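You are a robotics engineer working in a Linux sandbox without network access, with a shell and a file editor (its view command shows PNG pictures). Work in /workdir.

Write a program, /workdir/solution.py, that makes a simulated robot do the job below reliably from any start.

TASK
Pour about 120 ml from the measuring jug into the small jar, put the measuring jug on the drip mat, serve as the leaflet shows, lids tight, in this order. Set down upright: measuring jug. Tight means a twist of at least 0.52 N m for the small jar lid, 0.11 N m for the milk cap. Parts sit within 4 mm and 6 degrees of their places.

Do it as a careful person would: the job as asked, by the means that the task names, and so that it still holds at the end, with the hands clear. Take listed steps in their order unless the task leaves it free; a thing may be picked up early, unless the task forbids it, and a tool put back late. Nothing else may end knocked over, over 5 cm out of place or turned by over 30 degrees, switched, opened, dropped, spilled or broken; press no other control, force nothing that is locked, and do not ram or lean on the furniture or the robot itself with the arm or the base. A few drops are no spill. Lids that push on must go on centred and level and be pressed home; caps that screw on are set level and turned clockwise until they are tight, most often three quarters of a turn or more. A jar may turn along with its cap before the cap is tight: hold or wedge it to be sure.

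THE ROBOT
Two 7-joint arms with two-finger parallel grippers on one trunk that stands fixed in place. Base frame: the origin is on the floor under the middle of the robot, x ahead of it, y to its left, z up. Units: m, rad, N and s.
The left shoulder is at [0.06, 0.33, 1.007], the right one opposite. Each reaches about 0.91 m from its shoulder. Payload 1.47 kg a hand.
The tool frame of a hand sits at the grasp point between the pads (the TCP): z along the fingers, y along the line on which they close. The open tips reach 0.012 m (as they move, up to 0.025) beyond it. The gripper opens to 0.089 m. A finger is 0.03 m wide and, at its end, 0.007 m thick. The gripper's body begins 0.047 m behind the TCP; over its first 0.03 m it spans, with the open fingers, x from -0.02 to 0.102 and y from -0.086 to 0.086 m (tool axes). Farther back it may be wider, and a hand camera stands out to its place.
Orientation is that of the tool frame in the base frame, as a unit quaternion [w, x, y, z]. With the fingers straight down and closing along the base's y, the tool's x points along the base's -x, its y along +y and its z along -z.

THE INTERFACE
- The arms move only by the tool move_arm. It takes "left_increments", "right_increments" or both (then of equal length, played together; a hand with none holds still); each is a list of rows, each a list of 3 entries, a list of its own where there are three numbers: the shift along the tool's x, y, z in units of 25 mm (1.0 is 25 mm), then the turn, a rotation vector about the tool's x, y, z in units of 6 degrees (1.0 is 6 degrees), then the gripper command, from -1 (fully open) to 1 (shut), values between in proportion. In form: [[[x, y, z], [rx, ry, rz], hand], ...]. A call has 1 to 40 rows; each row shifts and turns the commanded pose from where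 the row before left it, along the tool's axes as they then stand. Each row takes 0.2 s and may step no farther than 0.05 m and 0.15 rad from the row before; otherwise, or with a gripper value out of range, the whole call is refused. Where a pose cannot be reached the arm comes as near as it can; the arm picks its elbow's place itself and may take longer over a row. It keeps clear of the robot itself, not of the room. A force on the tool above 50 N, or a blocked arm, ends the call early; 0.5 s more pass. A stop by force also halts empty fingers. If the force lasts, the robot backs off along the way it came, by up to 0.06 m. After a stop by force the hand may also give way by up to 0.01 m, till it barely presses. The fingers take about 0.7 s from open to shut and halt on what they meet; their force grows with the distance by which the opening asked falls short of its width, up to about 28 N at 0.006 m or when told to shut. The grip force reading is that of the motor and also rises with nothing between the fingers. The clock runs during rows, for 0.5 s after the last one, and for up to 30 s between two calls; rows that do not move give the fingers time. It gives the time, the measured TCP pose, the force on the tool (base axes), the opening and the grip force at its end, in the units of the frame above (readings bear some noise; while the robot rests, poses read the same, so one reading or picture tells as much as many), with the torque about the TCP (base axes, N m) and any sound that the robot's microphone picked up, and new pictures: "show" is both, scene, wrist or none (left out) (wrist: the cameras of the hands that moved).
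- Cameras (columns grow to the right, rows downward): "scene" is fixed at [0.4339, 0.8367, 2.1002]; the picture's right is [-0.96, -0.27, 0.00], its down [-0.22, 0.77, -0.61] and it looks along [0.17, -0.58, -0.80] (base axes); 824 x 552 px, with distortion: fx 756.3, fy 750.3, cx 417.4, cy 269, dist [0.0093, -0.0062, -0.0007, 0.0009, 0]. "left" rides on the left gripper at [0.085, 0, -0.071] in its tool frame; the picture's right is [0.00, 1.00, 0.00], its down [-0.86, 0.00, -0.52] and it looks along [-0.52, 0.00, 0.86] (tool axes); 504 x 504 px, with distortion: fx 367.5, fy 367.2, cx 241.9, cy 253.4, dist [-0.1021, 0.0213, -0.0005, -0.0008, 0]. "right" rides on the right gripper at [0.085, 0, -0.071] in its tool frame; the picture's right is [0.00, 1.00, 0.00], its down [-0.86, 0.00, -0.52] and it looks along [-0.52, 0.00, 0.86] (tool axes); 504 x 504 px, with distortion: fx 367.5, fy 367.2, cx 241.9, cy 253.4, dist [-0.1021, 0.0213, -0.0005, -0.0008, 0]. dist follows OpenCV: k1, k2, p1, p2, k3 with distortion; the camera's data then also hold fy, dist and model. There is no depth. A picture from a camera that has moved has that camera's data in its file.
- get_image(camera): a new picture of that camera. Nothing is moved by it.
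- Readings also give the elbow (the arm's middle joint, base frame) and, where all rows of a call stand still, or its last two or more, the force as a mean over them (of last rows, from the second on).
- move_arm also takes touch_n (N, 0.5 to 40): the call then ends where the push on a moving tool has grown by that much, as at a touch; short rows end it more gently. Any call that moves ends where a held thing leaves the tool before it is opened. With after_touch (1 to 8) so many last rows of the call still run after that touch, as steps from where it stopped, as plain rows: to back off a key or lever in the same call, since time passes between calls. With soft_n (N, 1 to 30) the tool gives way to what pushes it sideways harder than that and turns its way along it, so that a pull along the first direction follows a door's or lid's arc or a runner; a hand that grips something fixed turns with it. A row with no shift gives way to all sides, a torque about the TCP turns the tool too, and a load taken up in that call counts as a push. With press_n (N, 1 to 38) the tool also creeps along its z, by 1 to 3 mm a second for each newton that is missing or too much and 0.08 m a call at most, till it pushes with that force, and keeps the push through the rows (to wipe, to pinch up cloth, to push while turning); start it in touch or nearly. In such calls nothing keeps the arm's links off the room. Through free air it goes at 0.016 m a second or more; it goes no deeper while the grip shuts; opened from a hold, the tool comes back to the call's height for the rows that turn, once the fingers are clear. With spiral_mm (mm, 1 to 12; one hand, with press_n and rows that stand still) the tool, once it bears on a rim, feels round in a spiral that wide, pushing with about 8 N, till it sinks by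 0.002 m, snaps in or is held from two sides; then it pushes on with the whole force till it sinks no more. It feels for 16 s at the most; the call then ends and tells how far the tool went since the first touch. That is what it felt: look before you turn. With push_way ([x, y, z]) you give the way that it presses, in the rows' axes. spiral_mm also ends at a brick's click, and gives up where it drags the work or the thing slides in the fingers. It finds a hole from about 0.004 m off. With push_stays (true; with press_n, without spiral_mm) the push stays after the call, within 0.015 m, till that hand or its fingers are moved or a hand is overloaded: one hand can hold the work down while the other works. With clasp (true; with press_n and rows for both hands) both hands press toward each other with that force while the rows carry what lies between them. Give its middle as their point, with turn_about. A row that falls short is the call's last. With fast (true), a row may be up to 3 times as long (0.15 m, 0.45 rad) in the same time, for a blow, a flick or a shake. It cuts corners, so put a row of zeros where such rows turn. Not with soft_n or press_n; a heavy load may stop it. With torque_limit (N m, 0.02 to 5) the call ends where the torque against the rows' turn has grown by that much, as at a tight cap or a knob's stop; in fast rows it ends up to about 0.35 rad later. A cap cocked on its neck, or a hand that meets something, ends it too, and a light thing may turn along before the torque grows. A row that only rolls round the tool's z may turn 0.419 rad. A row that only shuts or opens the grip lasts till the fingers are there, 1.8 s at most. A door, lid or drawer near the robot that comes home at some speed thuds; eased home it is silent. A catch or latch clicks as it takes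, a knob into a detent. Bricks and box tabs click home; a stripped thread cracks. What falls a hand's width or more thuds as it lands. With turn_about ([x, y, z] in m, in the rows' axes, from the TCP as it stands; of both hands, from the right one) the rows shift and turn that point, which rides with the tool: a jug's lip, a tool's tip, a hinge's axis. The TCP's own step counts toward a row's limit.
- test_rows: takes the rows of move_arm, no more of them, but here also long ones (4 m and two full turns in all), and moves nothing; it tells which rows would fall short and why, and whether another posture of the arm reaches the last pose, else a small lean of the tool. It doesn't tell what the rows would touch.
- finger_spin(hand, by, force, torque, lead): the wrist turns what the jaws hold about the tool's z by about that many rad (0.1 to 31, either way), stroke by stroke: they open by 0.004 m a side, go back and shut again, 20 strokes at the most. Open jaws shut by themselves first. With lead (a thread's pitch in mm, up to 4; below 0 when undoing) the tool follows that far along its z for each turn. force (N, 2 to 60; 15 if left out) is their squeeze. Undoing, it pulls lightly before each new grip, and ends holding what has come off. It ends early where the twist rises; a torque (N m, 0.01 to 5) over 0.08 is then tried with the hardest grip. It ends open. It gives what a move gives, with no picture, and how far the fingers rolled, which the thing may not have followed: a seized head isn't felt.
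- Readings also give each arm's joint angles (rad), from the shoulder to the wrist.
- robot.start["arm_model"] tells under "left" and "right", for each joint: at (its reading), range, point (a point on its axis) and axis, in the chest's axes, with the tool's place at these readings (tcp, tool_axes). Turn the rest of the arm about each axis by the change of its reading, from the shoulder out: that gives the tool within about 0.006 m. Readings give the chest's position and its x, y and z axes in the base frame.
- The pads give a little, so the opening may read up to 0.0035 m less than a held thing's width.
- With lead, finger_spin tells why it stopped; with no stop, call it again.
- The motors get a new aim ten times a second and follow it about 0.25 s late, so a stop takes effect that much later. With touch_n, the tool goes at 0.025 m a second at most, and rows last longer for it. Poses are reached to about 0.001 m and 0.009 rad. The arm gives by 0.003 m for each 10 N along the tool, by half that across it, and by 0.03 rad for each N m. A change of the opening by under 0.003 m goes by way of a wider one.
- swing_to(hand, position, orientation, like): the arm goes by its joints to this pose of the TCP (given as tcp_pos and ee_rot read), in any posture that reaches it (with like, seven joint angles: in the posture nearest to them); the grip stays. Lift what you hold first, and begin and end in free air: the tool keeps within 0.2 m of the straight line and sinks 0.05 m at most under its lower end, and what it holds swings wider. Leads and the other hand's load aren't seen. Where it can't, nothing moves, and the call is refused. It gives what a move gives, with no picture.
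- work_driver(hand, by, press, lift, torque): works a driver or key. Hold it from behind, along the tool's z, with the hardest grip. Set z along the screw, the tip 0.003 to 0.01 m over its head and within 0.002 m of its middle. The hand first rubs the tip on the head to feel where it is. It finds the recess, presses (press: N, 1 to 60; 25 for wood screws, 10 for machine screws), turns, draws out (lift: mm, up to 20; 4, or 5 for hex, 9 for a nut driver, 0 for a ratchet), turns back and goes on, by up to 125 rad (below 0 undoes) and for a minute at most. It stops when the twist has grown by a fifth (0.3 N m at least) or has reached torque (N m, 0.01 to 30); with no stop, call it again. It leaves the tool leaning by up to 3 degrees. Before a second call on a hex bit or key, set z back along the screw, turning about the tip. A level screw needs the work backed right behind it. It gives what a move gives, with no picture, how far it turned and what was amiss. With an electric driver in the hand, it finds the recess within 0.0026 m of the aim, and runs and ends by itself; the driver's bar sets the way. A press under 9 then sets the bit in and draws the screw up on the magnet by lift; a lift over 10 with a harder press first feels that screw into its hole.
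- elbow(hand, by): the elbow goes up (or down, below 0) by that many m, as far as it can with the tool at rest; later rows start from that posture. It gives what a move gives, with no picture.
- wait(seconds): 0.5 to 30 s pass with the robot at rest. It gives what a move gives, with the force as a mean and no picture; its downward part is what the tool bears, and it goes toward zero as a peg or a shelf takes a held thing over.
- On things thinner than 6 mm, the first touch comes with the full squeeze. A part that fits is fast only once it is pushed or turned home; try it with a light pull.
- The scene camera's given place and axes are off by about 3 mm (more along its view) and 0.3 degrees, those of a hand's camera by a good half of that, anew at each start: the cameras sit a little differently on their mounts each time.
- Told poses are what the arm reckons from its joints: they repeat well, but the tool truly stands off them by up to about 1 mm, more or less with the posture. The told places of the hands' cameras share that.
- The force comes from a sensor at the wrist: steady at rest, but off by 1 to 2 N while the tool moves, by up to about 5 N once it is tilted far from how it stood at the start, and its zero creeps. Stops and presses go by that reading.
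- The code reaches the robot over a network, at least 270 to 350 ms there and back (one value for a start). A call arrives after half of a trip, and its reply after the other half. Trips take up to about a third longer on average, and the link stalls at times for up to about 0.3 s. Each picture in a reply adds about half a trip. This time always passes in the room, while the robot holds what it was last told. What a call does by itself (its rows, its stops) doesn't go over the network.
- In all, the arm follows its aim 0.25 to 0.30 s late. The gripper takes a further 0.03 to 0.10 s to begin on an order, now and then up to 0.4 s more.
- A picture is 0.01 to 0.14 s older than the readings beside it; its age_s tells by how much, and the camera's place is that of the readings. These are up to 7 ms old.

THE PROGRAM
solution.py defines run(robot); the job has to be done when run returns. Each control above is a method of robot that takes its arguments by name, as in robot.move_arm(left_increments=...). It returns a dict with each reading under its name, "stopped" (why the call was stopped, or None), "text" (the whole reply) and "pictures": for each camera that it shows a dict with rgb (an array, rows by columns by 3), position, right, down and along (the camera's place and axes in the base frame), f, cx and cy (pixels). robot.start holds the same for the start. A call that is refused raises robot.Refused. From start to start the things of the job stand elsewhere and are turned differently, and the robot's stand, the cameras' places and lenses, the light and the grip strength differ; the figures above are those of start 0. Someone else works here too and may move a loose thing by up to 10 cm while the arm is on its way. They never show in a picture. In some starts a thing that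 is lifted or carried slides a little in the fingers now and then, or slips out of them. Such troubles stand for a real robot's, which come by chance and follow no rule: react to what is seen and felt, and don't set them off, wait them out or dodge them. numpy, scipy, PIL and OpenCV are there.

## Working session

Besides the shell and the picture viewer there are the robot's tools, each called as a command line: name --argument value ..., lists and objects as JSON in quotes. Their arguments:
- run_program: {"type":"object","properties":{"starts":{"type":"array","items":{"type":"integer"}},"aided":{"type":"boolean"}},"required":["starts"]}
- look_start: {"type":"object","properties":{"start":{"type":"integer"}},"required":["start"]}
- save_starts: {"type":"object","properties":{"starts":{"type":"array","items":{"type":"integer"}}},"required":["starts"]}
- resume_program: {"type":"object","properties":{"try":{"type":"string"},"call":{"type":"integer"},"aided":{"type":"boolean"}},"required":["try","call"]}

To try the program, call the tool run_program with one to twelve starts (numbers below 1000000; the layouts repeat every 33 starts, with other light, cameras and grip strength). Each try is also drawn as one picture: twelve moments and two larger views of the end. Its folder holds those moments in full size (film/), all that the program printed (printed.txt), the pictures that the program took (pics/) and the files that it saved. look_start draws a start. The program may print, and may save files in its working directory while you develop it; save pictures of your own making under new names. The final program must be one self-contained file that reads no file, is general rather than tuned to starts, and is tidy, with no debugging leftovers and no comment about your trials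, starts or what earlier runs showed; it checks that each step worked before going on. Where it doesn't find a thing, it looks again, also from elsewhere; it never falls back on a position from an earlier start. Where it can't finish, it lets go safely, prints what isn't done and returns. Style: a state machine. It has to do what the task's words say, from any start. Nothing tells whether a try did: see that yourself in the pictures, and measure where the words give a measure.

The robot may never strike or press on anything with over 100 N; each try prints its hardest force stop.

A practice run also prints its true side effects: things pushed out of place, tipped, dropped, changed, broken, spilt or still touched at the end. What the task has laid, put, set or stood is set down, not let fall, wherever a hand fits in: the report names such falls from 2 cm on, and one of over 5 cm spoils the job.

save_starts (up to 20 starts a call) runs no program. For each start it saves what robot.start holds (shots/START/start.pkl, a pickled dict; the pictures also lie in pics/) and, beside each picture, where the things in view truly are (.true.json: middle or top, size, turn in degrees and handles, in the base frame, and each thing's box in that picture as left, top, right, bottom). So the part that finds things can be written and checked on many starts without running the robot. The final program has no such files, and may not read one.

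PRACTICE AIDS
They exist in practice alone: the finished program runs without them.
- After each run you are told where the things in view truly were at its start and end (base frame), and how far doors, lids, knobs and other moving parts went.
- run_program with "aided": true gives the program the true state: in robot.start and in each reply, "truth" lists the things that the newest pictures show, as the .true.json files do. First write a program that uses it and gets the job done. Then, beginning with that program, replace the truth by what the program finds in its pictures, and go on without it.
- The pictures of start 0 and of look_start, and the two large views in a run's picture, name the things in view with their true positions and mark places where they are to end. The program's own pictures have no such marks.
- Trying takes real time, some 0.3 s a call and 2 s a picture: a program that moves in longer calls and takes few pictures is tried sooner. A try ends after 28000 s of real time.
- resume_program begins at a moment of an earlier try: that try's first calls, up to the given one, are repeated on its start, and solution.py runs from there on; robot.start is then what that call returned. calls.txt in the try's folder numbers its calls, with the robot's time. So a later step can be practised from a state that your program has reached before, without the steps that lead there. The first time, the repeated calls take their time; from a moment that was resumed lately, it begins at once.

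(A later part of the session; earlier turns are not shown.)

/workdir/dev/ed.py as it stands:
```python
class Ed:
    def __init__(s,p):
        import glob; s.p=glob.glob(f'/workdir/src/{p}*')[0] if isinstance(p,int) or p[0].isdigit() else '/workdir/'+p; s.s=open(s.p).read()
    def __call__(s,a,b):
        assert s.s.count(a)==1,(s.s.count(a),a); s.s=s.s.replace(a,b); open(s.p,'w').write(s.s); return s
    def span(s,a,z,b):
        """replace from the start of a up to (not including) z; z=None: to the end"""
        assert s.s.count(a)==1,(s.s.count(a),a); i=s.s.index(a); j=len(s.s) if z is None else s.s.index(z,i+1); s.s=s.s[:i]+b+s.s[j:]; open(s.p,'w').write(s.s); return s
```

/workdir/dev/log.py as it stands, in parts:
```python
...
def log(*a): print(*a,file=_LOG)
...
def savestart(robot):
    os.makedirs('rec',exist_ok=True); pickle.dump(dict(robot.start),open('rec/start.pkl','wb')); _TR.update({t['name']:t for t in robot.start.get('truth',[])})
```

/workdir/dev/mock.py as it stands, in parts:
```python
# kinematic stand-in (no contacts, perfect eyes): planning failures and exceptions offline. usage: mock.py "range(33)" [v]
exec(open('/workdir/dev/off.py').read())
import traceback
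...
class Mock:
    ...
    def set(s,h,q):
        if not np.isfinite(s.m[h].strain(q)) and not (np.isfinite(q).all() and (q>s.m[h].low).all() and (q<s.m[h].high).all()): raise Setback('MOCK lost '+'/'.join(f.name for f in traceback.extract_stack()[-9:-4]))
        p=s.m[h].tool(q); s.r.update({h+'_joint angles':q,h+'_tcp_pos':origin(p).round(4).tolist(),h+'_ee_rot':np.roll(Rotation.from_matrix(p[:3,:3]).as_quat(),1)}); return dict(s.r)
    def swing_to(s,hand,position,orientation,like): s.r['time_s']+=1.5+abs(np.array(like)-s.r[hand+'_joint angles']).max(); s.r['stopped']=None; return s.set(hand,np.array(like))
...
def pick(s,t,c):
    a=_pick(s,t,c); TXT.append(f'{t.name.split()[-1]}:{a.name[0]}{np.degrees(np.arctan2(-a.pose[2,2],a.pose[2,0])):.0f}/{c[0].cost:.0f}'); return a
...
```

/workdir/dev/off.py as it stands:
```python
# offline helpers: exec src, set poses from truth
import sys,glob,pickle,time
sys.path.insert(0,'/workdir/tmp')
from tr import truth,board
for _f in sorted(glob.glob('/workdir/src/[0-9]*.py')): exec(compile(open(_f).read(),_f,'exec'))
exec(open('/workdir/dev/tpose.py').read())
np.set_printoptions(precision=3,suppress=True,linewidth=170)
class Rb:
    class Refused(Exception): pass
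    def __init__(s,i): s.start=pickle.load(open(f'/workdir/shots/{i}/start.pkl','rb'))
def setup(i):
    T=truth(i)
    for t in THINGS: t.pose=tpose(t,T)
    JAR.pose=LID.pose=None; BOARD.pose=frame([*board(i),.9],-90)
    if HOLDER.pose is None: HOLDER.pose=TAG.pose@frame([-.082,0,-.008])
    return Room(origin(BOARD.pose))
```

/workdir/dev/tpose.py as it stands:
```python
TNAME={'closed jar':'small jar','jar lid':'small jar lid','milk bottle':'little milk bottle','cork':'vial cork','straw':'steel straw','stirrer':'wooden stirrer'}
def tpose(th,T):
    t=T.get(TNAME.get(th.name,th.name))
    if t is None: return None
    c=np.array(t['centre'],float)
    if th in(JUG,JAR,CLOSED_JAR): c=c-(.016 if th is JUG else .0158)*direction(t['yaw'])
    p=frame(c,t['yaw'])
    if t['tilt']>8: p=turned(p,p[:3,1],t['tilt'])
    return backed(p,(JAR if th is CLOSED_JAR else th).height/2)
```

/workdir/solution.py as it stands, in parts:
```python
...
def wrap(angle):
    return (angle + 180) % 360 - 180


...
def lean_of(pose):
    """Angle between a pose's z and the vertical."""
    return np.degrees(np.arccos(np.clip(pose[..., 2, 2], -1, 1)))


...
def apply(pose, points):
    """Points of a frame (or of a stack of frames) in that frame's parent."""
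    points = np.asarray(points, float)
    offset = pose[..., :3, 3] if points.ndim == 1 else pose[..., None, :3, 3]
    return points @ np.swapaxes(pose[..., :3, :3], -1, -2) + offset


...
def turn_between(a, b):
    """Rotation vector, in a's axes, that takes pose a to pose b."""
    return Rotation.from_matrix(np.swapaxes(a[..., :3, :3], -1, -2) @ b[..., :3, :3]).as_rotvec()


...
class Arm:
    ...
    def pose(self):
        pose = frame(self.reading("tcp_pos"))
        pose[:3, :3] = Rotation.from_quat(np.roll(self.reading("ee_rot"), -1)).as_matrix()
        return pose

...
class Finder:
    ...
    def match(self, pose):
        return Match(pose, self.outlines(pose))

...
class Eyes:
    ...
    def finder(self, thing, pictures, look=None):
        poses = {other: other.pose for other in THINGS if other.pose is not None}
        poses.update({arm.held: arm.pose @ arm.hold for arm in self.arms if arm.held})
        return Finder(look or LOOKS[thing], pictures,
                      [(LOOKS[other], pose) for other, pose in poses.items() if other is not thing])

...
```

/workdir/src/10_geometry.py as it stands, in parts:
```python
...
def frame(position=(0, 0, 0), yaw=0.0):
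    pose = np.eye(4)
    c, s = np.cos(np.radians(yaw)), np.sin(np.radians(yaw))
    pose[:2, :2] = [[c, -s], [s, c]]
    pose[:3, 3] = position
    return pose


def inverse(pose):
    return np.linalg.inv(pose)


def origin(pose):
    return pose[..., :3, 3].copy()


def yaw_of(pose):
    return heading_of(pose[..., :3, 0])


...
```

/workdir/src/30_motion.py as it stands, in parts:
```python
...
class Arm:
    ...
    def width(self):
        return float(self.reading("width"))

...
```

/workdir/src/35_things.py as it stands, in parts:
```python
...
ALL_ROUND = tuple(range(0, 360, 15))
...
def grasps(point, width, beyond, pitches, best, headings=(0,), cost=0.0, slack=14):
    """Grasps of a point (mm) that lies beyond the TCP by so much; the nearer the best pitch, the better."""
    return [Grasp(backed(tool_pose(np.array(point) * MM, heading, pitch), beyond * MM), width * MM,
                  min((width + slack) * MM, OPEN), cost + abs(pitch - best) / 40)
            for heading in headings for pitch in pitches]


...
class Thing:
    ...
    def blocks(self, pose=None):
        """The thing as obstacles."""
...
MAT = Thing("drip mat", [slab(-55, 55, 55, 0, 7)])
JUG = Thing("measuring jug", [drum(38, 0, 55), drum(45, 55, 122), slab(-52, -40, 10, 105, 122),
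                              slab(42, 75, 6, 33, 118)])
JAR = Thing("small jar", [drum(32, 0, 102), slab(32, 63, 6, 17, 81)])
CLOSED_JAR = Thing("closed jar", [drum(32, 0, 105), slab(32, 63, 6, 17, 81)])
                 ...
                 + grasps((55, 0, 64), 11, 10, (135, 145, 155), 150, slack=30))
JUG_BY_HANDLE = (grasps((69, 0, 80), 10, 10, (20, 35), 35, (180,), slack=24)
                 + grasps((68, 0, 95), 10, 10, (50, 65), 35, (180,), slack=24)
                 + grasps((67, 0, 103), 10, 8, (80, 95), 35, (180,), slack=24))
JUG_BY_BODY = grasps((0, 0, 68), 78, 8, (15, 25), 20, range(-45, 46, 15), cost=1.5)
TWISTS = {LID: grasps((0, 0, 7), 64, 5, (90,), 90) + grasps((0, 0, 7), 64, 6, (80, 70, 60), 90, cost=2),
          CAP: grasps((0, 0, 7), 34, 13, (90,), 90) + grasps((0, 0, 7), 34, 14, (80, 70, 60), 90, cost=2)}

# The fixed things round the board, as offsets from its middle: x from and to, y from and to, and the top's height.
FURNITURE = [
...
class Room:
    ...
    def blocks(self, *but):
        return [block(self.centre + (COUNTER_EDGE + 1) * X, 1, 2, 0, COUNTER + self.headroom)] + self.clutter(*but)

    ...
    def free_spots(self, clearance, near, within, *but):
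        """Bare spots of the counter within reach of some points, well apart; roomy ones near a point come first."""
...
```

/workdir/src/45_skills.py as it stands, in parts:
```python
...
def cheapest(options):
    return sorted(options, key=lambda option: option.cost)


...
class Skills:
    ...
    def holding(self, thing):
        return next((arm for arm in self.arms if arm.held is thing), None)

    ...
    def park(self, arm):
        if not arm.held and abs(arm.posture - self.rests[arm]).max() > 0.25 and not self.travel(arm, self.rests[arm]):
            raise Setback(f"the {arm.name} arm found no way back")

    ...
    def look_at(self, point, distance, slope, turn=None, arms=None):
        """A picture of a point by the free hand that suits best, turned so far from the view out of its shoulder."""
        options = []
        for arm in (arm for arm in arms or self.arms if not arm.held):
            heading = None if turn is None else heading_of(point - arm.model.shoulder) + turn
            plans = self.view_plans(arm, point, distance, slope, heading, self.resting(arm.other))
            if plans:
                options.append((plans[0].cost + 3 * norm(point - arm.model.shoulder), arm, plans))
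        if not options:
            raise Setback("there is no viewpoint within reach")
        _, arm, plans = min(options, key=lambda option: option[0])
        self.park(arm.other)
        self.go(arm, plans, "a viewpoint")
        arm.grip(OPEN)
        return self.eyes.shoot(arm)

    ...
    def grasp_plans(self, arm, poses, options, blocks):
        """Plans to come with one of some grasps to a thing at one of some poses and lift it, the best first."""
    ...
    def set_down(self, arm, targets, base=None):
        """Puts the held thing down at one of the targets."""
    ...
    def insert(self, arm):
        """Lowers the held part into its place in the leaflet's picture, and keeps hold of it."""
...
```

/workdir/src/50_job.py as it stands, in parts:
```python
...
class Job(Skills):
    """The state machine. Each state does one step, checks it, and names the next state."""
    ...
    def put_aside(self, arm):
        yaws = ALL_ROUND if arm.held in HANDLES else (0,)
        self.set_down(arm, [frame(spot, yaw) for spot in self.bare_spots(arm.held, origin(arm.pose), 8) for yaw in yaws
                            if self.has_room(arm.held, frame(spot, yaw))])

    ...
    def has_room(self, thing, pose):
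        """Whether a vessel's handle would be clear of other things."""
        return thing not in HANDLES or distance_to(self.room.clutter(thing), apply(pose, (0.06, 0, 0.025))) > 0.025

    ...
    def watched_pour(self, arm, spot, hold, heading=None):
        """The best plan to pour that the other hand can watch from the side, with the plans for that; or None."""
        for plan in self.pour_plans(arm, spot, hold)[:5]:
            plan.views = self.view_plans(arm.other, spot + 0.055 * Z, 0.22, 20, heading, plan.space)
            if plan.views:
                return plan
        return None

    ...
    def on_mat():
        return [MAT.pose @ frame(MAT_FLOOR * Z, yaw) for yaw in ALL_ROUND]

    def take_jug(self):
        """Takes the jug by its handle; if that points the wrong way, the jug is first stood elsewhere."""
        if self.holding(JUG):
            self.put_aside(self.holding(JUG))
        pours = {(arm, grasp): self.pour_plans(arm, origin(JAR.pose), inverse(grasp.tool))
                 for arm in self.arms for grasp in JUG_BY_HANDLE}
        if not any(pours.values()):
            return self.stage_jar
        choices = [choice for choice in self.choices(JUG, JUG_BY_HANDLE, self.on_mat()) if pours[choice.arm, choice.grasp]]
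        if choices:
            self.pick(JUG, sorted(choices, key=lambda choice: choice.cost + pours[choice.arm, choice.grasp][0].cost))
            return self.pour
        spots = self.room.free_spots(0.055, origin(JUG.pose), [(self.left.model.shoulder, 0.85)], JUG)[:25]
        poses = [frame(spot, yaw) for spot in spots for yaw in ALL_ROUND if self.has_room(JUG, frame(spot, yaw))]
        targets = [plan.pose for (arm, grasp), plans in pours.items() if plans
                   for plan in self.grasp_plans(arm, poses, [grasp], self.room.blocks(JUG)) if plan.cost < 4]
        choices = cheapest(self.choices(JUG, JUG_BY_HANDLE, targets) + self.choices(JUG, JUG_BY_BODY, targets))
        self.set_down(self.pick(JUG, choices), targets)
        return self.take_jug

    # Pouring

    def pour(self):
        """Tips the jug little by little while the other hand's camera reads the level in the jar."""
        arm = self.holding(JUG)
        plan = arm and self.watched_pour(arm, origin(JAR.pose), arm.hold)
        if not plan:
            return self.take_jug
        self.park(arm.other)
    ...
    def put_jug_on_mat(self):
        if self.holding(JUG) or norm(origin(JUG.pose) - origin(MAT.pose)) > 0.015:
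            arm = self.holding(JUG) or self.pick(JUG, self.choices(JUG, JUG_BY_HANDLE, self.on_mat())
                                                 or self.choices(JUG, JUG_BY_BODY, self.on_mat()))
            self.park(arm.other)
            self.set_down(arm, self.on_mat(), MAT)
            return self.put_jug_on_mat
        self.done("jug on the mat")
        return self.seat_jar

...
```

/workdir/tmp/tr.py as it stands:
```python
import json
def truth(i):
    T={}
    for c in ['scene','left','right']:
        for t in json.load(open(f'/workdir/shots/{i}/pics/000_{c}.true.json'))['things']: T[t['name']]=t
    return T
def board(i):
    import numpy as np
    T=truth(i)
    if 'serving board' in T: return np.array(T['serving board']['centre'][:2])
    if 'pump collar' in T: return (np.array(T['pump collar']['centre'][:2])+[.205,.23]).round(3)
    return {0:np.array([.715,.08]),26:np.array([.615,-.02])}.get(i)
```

View /workdir/start0/pics/000_scene.png

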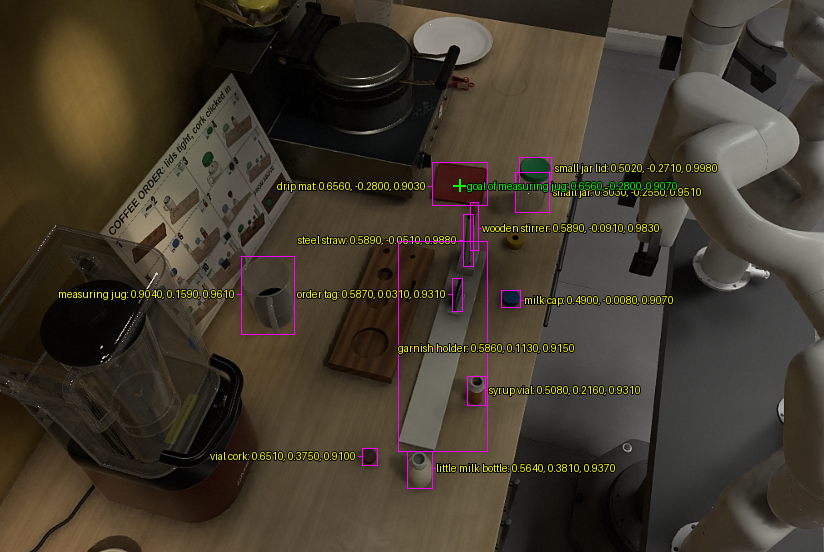

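```bash
cd /workdir; cat > tmp/jug.py <<'EOF'
exec(open('/workdir/dev/off.py').read())
class Eyes:
    def __init__(s,*a): pass
for i in eval(sys.argv[1]):
    room=setup(i); J=Job(Rb(i)); J.room=room
    for a in J.arms:
        a.readings[a.name+'_joint angles']=J.rests[a]
    CLOSED_JAR.pose=None
    bl=room.blocks(JUG); out=[]
    for a in J.arms:
        for nm,G in(('H',JUG_BY_HANDLE),('B',JUG_BY_BODY)):
            def f(poses):
                P=J.grasp_plans(a,poses,G,bl); d={}
                for p in P[::-1]: d[G.index(p.grasp)]=p.cost
                return ' '.join(f'{k}:{v:.0f}' for k,v in sorted(d.items()))if nm=='H' else f'{len(d)}/{min(d.values(),default=0):.0f}'
            out.append(f'{a.name[0]}{nm}[{f([JUG.pose])}|{f(J.on_mat())}]')
    print(i,origin(JUG.pose)[:2],f'{yaw_of(JUG.pose):.0f}',origin(MAT.pose)[:2],*out,flush=True)
EOF
time python tmp/jug.py "range(33)"
```

```text
0 [0.912 0.145] 118 [ 0.656 -0.28 ] lH[|0:1 1:1 2:1] lB[0/0|14/2] rH[|0:1 1:1 2:1 3:1 4:1 5:2] rB[0/0|14/1]
1 [0.731 0.25 ] -81 [ 0.54  -0.045] lH[|0:1 1:1 2:1 3:1 4:1 5:1] lB[3/2|14/2] rH[|0:1 1:1 2:1 3:1 4:1 5:1] rB[0/0|14/2]
2 [0.795 0.103] -31 [ 0.59  -0.195] lH[|0:1 1:1 2:1 3:1 4:1] lB[7/2|7/2] rH[|0:1 1:1 2:1 3:1 4:1 5:1] rB[2/2|14/2]
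3 [0.904 0.148] 59 [ 0.644 -0.13 ] lH[|0:1 1:1 2:1 3:1 4:1] lB[1/4|14/2] rH[|0:1 1:1 2:1 3:1 4:1 5:1] rB[0/0|14/1]
4 [0.781 0.016] -101 [ 0.566 -0.194] lH[|0:1 1:1 2:1 3:1 4:1] lB[4/2|14/2] rH[|0:1 1:1 2:1 3:1 4:1 5:1] rB[0/0|14/2]
5 [0.816 0.204] 136 [0.804 0.049] lH[0:2 1:3 3:3|0:1 1:1 2:1 3:1] lB[0/0|14/2] rH[|0:1 1:1 2:1 3:1] rB[0/0|14/2]
6 [0.816 0.273] -67 [ 0.632 -0.063] lH[|0:1 1:1 2:1 3:1 4:1] lB[4/2|14/2] rH[|0:1 1:1 2:1 3:1 4:1 5:1] rB[0/0|14/2]
7 [0.622 0.333] -53 [ 0.814 -0.042] lH[5:3|0:1 1:1 2:1 3:2] lB[7/2|14/2] rH[|0:1 1:1 2:1 3:1] rB[0/0|14/2]
8 [0.903 0.247] 124 [ 0.69  -0.045] lH[|0:1 1:1 2:1 3:1 4:1] lB[0/0|14/2] rH[|0:1 1:1 2:1 3:1 4:1] rB[0/0|14/2]
9 [ 0.827 -0.085] 122 [ 0.64  -0.195] lH[0:1 1:1 2:2|0:1 1:1 2:1 3:1] lB[0/0|7/2] rH[|0:1 1:1 2:1 3:1 4:1 5:1] rB[0/0|14/2]
10 [0.839 0.117] -165 [ 0.53 -0.13] lH[1:1 2:1 3:1|0:1 1:1 2:1 3:1 4:1 5:2] lB[0/0|14/2] rH[1:1 2:2|0:1 1:1 2:1 3:1 4:1 5:1] rB[0/0|14/1]
11 [0.747 0.004] 126 [ 0.535 -0.053] lH[0:1 1:1 2:1 3:1|0:1 1:1 2:1 3:1 4:1 5:1] lB[0/0|7/2] rH[|0:1 1:1 2:1 3:1 4:1 5:1] rB[0/0|7/2]
12 [0.847 0.091] 92 [ 0.563 -0.194] lH[|0:1 1:1 2:1 3:1 4:1] lB[0/0|14/2] rH[|0:1 1:1 2:1 3:1 4:1 5:1] rB[1/4|14/2]
13 [0.753 0.112] -21 [0.59  0.005] lH[|0:1 1:1 2:1 3:1 4:1 5:1] lB[5/2|14/2] rH[|0:1 1:1 2:1 3:1 4:1 5:1] rB[1/3|14/2]
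14 [0.909 0.157] 74 [ 0.69  -0.045] lH[|0:1 1:1 2:1 3:1 4:1] lB[0/0|14/2] rH[|0:1 1:1 2:1 3:1 4:1] rB[0/0|14/2]
15 [0.808 0.159] -55 [ 0.569 -0.139] lH[|0:1 1:1 2:1 3:1 4:1] lB[6/2|14/2] rH[|0:1 1:1 2:1 3:1 4:1 5:1] rB[0/0|14/2]
16 [ 0.832 -0.114] 2 [ 0.575 -0.273] lH[|0:1 1:1 2:1 3:1] lB[3/2|14/2] rH[|0:1 1:1 2:1 3:1 4:1 5:1] rB[6/3|14/2]
17 [0.744 0.272] -81 [0.54  0.105] lH[|0:1 1:1 2:1 3:1 4:1 5:1] lB[6/1|14/2] rH[|0:1 1:1 2:1 3:1 4:1 5:1] rB[0/0|14/2]
18 [ 0.785 -0.004] 63 [ 0.769 -0.167] lH[|0:1 1:1 2:1] lB[0/0|14/2] rH[|0:1 1:1 2:1 3:1 4:1] rB[3/3|14/2]
19 [0.803 0.327] 94 [0.795 0.105] lH[|0:1 1:1 2:1 3:1] lB[4/2|14/1] rH[|0:3 1:2 2:1] rB[0/0|14/4]
20 [0.715 0.293] 70 [ 0.729 -0.024] lH[|0:1 1:1 2:1 3:1 4:2] lB[7/2|14/1] rH[|0:2 1:1 2:1 3:1 4:1] rB[0/0|14/2]
21 [0.879 0.111] -73 [ 0.596 -0.054] lH[|0:1 1:1 2:1 3:1 4:1 5:2] lB[6/2|14/2] rH[|0:1 1:1 2:1 3:1 4:1 5:1] rB[0/0|14/2]
22 [0.808 0.117] 145 [ 0.526 -0.084] lH[0:1 1:1 2:1 3:1|0:1 1:1 2:1 3:1 4:1 5:1] lB[0/0|14/2] rH[|0:1 1:1 2:1 3:1 4:1 5:1] rB[0/0|14/2]
23 [0.845 0.234] -6 [0.64  0.005] lH[|0:1 1:1 2:1 3:1 4:1 5:2] lB[9/2|14/2] rH[|0:1 1:1 2:1 3:1 4:1 5:2] rB[0/0|14/2]
24 [0.833 0.09 ] 40 [ 0.625 -0.101] lH[|0:1 1:1 2:1 3:1 4:1] lB[2/2|14/2] rH[|0:1 1:1 2:1 3:1 4:1 5:1] rB[5/2|14/2]
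25 [0.783 0.055] 102 [0.59  0.005] lH[0:1 1:1 2:1|0:1 1:1 2:1 3:1 4:1 5:1] lB[0/0|14/2] rH[|0:1 1:1 2:1 3:1 4:1 5:1] rB[0/0|14/2]
26 [0.835 0.021] -168 [ 0.59  -0.245] lH[0:1 1:1 2:1|0:1 1:1 2:1 3:1] lB[0/0|7/2] rH[0:2 1:1 2:1|0:1 1:1 2:1 3:1 4:1 5:1] rB[0/0|14/2]
27 [ 0.784 -0.089] 98 [ 0.537 -0.169] lH[0:2 1:2|0:1 1:1 2:1 3:1 4:1] lB[0/0|14/2] rH[|0:1 1:1 2:1 3:1 4:1 5:1] rB[0/0|14/1]
28 [ 0.852 -0.013] 30 [ 0.68  -0.094] lH[|0:1 1:1 2:1 3:1 4:2] lB[1/4|14/2] rH[|0:1 1:1 2:1 3:1 4:1 5:2] rB[2/2|14/2]
29 [0.85  0.037] -150 [ 0.64  -0.195] lH[1:2|0:1 1:1 2:1 3:1] lB[0/0|7/2] rH[1:2 2:1|0:1 1:1 2:1 3:1 4:1 5:1] rB[0/0|14/2]
30 [0.817 0.014] -53 [ 0.64  -0.045] lH[|0:1 1:1 2:1 3:1 4:1] lB[6/2|14/2] rH[|0:1 1:1 2:1 3:1 4:1 5:1] rB[0/0|14/2]
31 [0.85  0.139] -161 [ 0.568 -0.059] lH[1:3 2:1 3:2|0:1 1:1 2:1 3:1 4:1 5:1] lB[0/0|14/2] rH[1:1|0:1 1:1 2:1 3:1 4:1 5:1] rB[0/0|14/1]
32 [0.787 0.315] -68 [ 0.59  -0.045] lH[|0:1 1:1 2:1 3:1 4:1 5:1] lB[2/2|7/2] rH[|0:1 1:1 2:1 3:1 4:1 5:1] rB[0/0|0/0]
real	0m30.065s
user	0m29.312s
sys	0m0.837s
```

```bash
cd /workdir; cat > tmp/e.py <<'EOF'
import sys; sys.path.insert(0,'/workdir/dev')
from ed import Ed
e=Ed(35)
e.span('JUG_BY_HANDLE =','TWISTS =','''JUG_BY_HANDLE = (grasps((69, 0, 80), 10, 10, (20, 35), 35, (180,), slack=24)
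                 + grasps((68, 0, 95), 10, 10, (50, 65), 35, (180,), slack=24)
                 + grasps((67, 0, 103), 10, 8, (80, 95), 35, (180,), slack=24))
JUG_ASKEW = [grasp for skew in (15, 30, 45, 60, 75) for grasp in
             grasps((69, 0, 74), 10, 13, (15, 25, 40), 30, (180 - skew, 180 + skew), cost=skew / 25, slack=18)]
JUG_BY_BODY = grasps((0, 0, 68), 78, 8, (15, 25), 20, range(-60, 61, 15), cost=1.5)
JUG_ANYHOW = (JUG_BY_HANDLE, JUG_ASKEW, JUG_BY_BODY)
''')
e=Ed('tmp/jug.py')
e("(('H',JUG_BY_HANDLE),('B',JUG_BY_BODY))","zip('HAB',JUG_ANYHOW)")
e("return ' '.join(f'{k}:{v:.0f}' for k,v in sorted(d.items()))if nm=='H' else f","return f")
e("out.append(f'{a.name[0]}{nm}[{f([JUG.pose])}|{f(J.on_mat())}]')","x=f([JUG.pose]); out+=[f'{a.name[0]}{nm}[{x}]']*(x!='0/0')")
EOF
python tmp/e.py; time python tmp/jug.py "range(33)"
```

```text
  File "/workdir/tmp/jug.py", line 11
    for nm,G inzip('HAB',JUG_ANYHOW):
             ^^^^^
SyntaxError: invalid syntax

real	0m0.030s
user	0m0.024s
sys	0m0.004s
```

```bash
cd /workdir; sed -i 's/inzip/in zip/' tmp/jug.py; time python tmp/jug.py "range(33)"
```

```text
0 [0.912 0.145] 118 [ 0.656 -0.28 ] lA[10/2]
1 [0.731 0.25 ] -81 [ 0.54  -0.045] lA[7/2] lB[4/2] rA[9/2]
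2 [0.795 0.103] -31 [ 0.59  -0.195] lB[8/2] rB[3/2]
3 [0.904 0.148] 59 [ 0.644 -0.13 ] lB[2/2]
4 [0.781 0.016] -101 [ 0.566 -0.194] lA[2/2] lB[6/2] rA[7/2]
5 [0.816 0.204] 136 [0.804 0.049] lH[3/2] lA[11/1]
6 [0.816 0.273] -67 [ 0.632 -0.063] lA[4/2] lB[5/2]
7 [0.622 0.333] -53 [ 0.814 -0.042] lH[1/3] lA[6/2] lB[9/2] rA[4/3]
8 [0.903 0.247] 124 [ 0.69  -0.045] lA[12/1]
9 [ 0.827 -0.085] 122 [ 0.64  -0.195] lH[3/1] lA[12/1] rA[6/2]
10 [0.839 0.117] -165 [ 0.53 -0.13] lH[3/1] lA[16/1] rH[2/1] rA[7/1]
11 [0.747 0.004] 126 [ 0.535 -0.053] lH[4/1] lA[16/1] rA[7/2]
12 [0.847 0.091] 92 [ 0.563 -0.194] lA[6/2] lB[2/2] rB[2/3]
13 [0.753 0.112] -21 [0.59  0.005] lB[9/2] rB[3/3]
14 [0.909 0.157] 74 [ 0.69  -0.045] lA[3/3] lB[1/3]
15 [0.808 0.159] -55 [ 0.569 -0.139] lB[7/2] rA[2/4]
16 [ 0.832 -0.114] 2 [ 0.575 -0.273] lB[4/2] rB[6/3]
17 [0.744 0.272] -81 [0.54  0.105] lA[5/2] lB[7/1] rA[4/4]
18 [ 0.785 -0.004] 63 [ 0.769 -0.167] lA[3/2] lB[1/2] rB[4/3]
19 [0.803 0.327] 94 [0.795 0.105] lA[3/3] lB[6/2]
20 [0.715 0.293] 70 [ 0.729 -0.024] lB[8/2]
21 [0.879 0.111] -73 [ 0.596 -0.054] lB[8/2]
22 [0.808 0.117] 145 [ 0.526 -0.084] lH[4/1] lA[14/1] rA[4/2]
23 [0.845 0.234] -6 [0.64  0.005] lB[10/2]
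24 [0.833 0.09 ] 40 [ 0.625 -0.101] lB[3/2] rB[5/2]
25 [0.783 0.055] 102 [0.59  0.005] lH[3/1] lA[11/1] rA[1/3]
26 [0.835 0.021] -168 [ 0.59  -0.245] lH[3/1] lA[11/1] rH[3/1] rA[15/1]
27 [ 0.784 -0.089] 98 [ 0.537 -0.169] lH[2/2] lA[12/1] rA[4/2]
28 [ 0.852 -0.013] 30 [ 0.68  -0.094] lB[2/4] rB[2/2]
29 [0.85  0.037] -150 [ 0.64  -0.195] lH[1/2] lA[9/1] rH[2/1] rA[11/1]
30 [0.817 0.014] -53 [ 0.64  -0.045] lB[6/2]
31 [0.85  0.139] -161 [ 0.568 -0.059] lH[3/1] lA[12/1] rH[1/1] rA[6/2]
32 [0.787 0.315] -68 [ 0.59  -0.045] lA[6/2] lB[3/2]
real	0m4.078s
user	0m4.019s
sys	0m0.168s
```

```bash
cd /workdir; cat > tmp/e.py <<'EOF'
import sys; sys.path.insert(0,'/workdir/dev')
from ed import Ed
e=Ed(50)
e.span('    def take_jug(self):','    # Pouring','''    def jug_choices(self, targets, kinds=JUG_ANYHOW):
        return cheapest(choice for options in kinds for choice in self.choices(JUG, options, targets))

    def take_jug(self):
        """Takes the jug by its handle; if that points the wrong way, the jug is first stood elsewhere."""
        if self.holding(JUG):
            self.put_aside(self.holding(JUG))
        spot, choices = origin(JAR.pose), []
        for choice in self.jug_choices(self.on_mat(), (JUG_BY_HANDLE, JUG_ASKEW)):
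            plan = len(choices) < 5 and self.watched_pour(choice.arm, spot, inverse(choice.grasp.tool))
            if plan:
                choice.cost += plan.cost
                choices.append(choice)
        if choices:
            self.pick(JUG, cheapest(choices))
            return self.pour
        fit = [grasp for grasp in JUG_BY_HANDLE if self.watched_pour(self.left, spot, inverse(grasp.tool))]
        if not fit:
            return self.stage_jar
        spots = self.room.free_spots(0.055, origin(JUG.pose), [(self.left.model.shoulder, 0.85)], JUG)[:25]
        poses = [frame(spot, yaw) for spot in spots for yaw in ALL_ROUND if self.has_room(JUG, frame(spot, yaw))]
        targets = [plan.pose for plan in self.grasp_plans(self.left, poses, fit, self.room.blocks(JUG)) if plan.cost < 4]
        self.set_down(self.pick(JUG, self.jug_choices(targets)), targets)
        return self.take_jug

''')
e.span('''            arm = self.holding(JUG) or self.pick(JUG, self.choices''','''            self.park(arm.other)
            self.set_down(arm, self.on_mat''','''            arm = self.holding(JUG) or self.pick(JUG, self.jug_choices(self.on_mat()))
''')
EOF
python tmp/e.py; (timeout 560 python dev/mock.py "range(0,33,2)" > tmp/a.txt 2>&1 & timeout 560 python dev/mock.py "range(1,33,2)" > tmp/b.txt 2>&1; wait); cat tmp/a.txt tmp/b.txt
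```

```text
0 401s cpu35 jar:r90/2 [l70h] jug:l40/5 jar:l75/3 lid:l80/4 [l-120@20] 
   !tighten_lid: two hands cannot get at the jar 
   !Not done: small jar, jar lid, milk bottle, milk cap, syrup vial, cork, straw, stirrer, order tag
2 658s cpu38 jar:r90/2 [l70h] jug:l25/5 jug:r50/3 jar:l90/2 lid:l100/4 [l-200] [l200] [l-70h] [l-200] bottle:r75/1 cap:l80/4 [l-120] vial:r75/2 cork:r75/2 straw:r75/1 stirrer:r75/1 tag:r90/3
4 608s cpu26 jar:r120/2 [l70h] jug:l40/5 jar:l90/2 lid:l80/4 [l-200] [l200] [l-70h] [l-200] bottle:l75/1 cap:l80/4 [l-120] vial:r75/1 cork:r75/2 straw:r75/1 stirrer:r75/1 tag:r90/3
6 699s cpu28 jar:r90/1 [l70h] jug:l40/6 jar:l90/2 lid:l100/3 [l-200] [l200] [l-70h] [l-200] bottle:l120/6 bottle:l75/1 cap:l65/7 cap:l80/4 [l-120] vial:l60/8 vial:l75/2 cork:l75/2 straw:l60/2 stirrer:l75/1 tag:l90/3
8 617s cpu30 jar:r90/1 [l70h] jug:l40/4 jar:l75/2 lid:l80/4 [l-120@10] [l120@10] [l-70@10h] [l-120@10] bottle:l75/2 cap:l80/4 [l-70@10] vial:l75/2 cork:l75/2 straw:l60/2 stirrer:l75/1 tag:l90/3
10 629s cpu28 jar:r60/2 [l70h] jug:r35/3 jar:l90/2 lid:l80/4 [l-200] [l200] [l-70h] [l-200] bottle:l75/1 cap:l80/3 [l-120] vial:l90/1 cork:l90/2 straw:l75/1 stirrer:l75/1 tag:l90/3
12 622s cpu28 jar:r105/1 [l70h] jug:l40/6 jar:l90/2 lid:l80/4 [l-200] [l200] [l-70h] [l-200] bottle:l75/1 cap:l80/4 [l-120] vial:r75/2 cork:l75/2 straw:r75/1 stirrer:r75/1 tag:r90/3
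14 394s cpu36 jar:r90/2 [l70h] jug:l25/6 jar:l75/3 lid:l80/4 [l-120@10] 
   !tighten_lid: two hands cannot get at the jar 
   !Not done: small jar, jar lid, milk bottle, milk cap, syrup vial, cork, straw, stirrer, order tag
16 664s cpu35 jar:r120/5 [l70h] jug:r25/5 jug:l50/3 jar:l75/2 lid:l80/4 [l-200] [l200] [l-70h] [l-200] bottle:r75/2 cap:l80/4 [l-70@10] vial:r75/2 cork:r75/4 straw:r75/2 stirrer:r75/1 tag:r90/3
18 678s cpu33 jar:r90/1 [l70h] jug:l40/6 
   !put_jug_on_mat: the right arm found no way back jar:l90/2 lid:l80/4 [l-200] [l200] [l-70h] [l-200] bottle:l120/6 bottle:r75/1 cap:r80/4 [l-120] vial:l75/2 cork:l75/2 straw:r75/1 stirrer:r75/1 tag:r90/3
20 635s cpu39 jar:r90/1 [l70h] jug:l25/5 
   !take_jug: the left arm found no way to put the measuring jug down jug:l40/6 jar:l90/2 lid:l80/4 [l-200] [l200] [l-70h] [l-200] bottle:l75/1 cap:l80/4 [l-120] vial:l90/1 cork:l90/1 straw:l75/1 stirrer:l75/1 tag:r90/3
22 651s cpu28 jar:r105/2 [l70h] jug:l40/4 jar:l90/2 lid:l80/4 [l-200] [l200] [l-70h] [l-200] bottle:l75/2 cap:l80/3 [l-120] vial:l108/7 vial:l90/1 cork:l105/3 straw:l75/1 stirrer:l75/1 tag:l90/3
24 645s cpu30 jar:r90/1 [r70h] jug:l25/4 jug:l50/3 jar:l90/2 lid:l80/3 [l-200] [l200] [l-70h] 
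   !face_handle: the right arm found no way back [l-200] bottle:l75/2 cap:l80/3 [l-120] vial:l75/2 cork:l75/2 straw:l60/2 stirrer:l75/1 tag:l90/3
26 635s cpu29 jar:r90/1 [l70h] jug:l35/3 jar:l90/2 lid:l100/4 [l-200] [l200] [l-70h] [l-200] bottle:r75/1 cap:l80/4 [r-120] vial:l75/2 cork:r90/2 straw:r75/1 stirrer:r75/1 tag:r90/2
28 419s cpu47 jar:r90/1 [l70h] jug:r25/5 jug:l50/3 jar:l75/3 lid:l80/4 [l-120@10] 
   !tighten_lid: two hands cannot get at the jar 
   !Not done: small jar, jar lid, milk bottle, milk cap, syrup vial, cork, straw, stirrer, order tag
30 209s cpu46 jar:r120/4 [r200] [l70h] 
   !take_jug: no hand can get at the measuring jug 
   !Not done: pouring, jug on the mat, small jar, jar lid, milk bottle, milk cap, syrup vial, cork, straw, stirrer, order tag
1 81s cpu335 
   !stage_jar: there is no room to open the jar 
   !Not done: pouring, jug on the mat, small jar, jar lid, milk bottle, milk cap, syrup vial, cork, straw, stirrer, order tag
3 442s cpu37 jar:r75/2 [l70h] 
   !take_jug: no hand can get at the measuring jug jug:l25/4 jug:l35/3 jar:l75/3 lid:l80/4 [l-120@10] 
   !tighten_lid: two hands cannot get at the jar 
   !Not done: small jar, jar lid, milk bottle, milk cap, syrup vial, cork, straw, stirrer, order tag
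5 674s cpu37 jar:r90/1 [l70h] jug:l40/4 jar:l90/2 lid:l100/4 [l-200] [l200] [l-70h] [l-200] bottle:l75/1 cap:l80/3 [l-120] vial:l75/2 cork:l45/11 cork:l45/7 cork:l90/2 straw:l75/1 stirrer:l75/1 tag:l90/3
7 601s cpu29 jar:r90/2 [l70h] jug:l40/4 jar:l90/2 lid:l80/4 [l-200] [l200] [l-70h] [l-200] bottle:l75/1 cap:l80/3 [l-120] vial:l75/1 cork:l75/2 straw:r75/1 stirrer:r75/1 tag:r90/3
9 627s cpu28 jar:r90/2 [l70h] jug:l25/5 jar:l75/3 lid:l80/4 [l-200] [l200] [l-70h] [l-200] bottle:l75/2 cap:l80/4 [l-70@10] vial:l75/2 cork:l75/2 straw:r75/2 stirrer:r75/1 tag:r90/3
11 660s cpu34 jar:r90/2 [l70h] 
   !lay_lid_aside: the right arm found no way back jug:l40/3 jar:l90/2 lid:l80/4 [l-200] [l200] [l-70h] [l-200] bottle:l75/1 cap:l80/3 [l-120] vial:r120/8 vial:l90/1 cork:l90/1 straw:l75/1 stirrer:l75/1 tag:r90/3
13 651s cpu32 jar:r90/2 [l70h] jug:l25/7 jug:l35/3 jar:l90/2 lid:l100/4 [l-200] [l200] [l-70h] [l-200] bottle:l75/1 cap:l80/3 [l-120] vial:l90/1 cork:l90/2 straw:l75/1 stirrer:l75/1 tag:l90/3
```

```bash
cd /workdir; cat > dev/main.py <<'EOF'

def _err(t,pose):
    n=TNAME.get(t.name,t.name)
    if n not in _NEW or pose is None: return '?'
    p=tpose(t,_TR); d=(apply(pose,Z*t.height/2)-apply(p,Z*t.height/2))*1000
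    return '(%.1f,%.1f,%.1f)'%tuple(d)+(f' yaw{wrap(yaw_of(pose)-yaw_of(p)):.1f}' if len(t.turns)==1 else '')+f" lean{lean_of(pose):.1f}/{_TR[n]['tilt']}"
_track=Eyes.track
def _w(s,t,pics,pose):
    m=_track(s,t,pics,pose); log(f'   TRACK {t.name} l{m.lines:.2f} c{m.colours:.2f} n{m.length:.0f} moved{((origin(m.pose)-origin(pose))*1000).round(1)} err{_err(t,m.pose)}'); return m
Eyes.track=_w
_inh=Eyes.in_hand
def _w(s,a,pic):
    h=_inh(s,a,pic); m=s.finder(a.held,[pic]).match(a.pose@h); log(f'   INHAND {a.held.name} l{m.lines:.2f} n{m.length:.0f} moved{((origin(h)-origin(a.hold))*1000).round(1)} {np.degrees(turn_between(a.hold,h)).round(1)} err{_err(a.held,a.pose@h)} was{_err(a.held,a.pose@a.hold)}'); return h
Eyes.in_hand=_w
_find=Eyes.find
def _w(s,t,pics,near=None):
    t0=time.process_time(); m=_find(s,t,pics,near); log(f'   FIND {t.name} {len(pics)}p',m and f'q{m.quality:.2f} h{m.handle_seen:d} {origin(m.pose).round(3)} err{_err(t,m.pose)}',f'cpu{time.process_time()-t0:.1f}'); return m
Eyes.find=_w
_surf=Eyes.surfaces
def _w(pic):
    c=_surf(pic); log(f'   LEVEL {FILLINGS[np.argmax(c)]} {c.max():.2f} tilt{_J[0].tilt:.1f} before{_J[0].poured}'); return c
Eyes.surfaces=staticmethod(_w)
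_J=[]; _print=print
def print(*a,**k):
    if 'file' not in k: _print('!!',*a,file=_LOG); a=(f"[#{_N[0]} pic{_N[1]}]",)+a
    _print(*a,**k)
def run(robot):
    savestart(robot)
    try: _J.append(Job(robot)); _J[0].run()
    except Exception: print(traceback.format_exc()[-900:])
    import resource; log('END cpu',round(time.process_time()),'real',round(time.time()-_T0),'MB',resource.getrusage(0).ru_maxrss//1000)
EOF
cat > dev/build.sh <<'EOF'
#!/bin/bash
cd /workdir; if [ "$1" = final ]; then cat src/[0-9]*.py > solution.py; else cat src/[0-9]*.py dev/log.py dev/tpose.py dev/main.py $1 > solution.py; fi; python -m py_compile solution.py && wc -l solution.py
EOF
chmod +x dev/build.sh; dev/build.sh
```

```text
2426 solution.py
```

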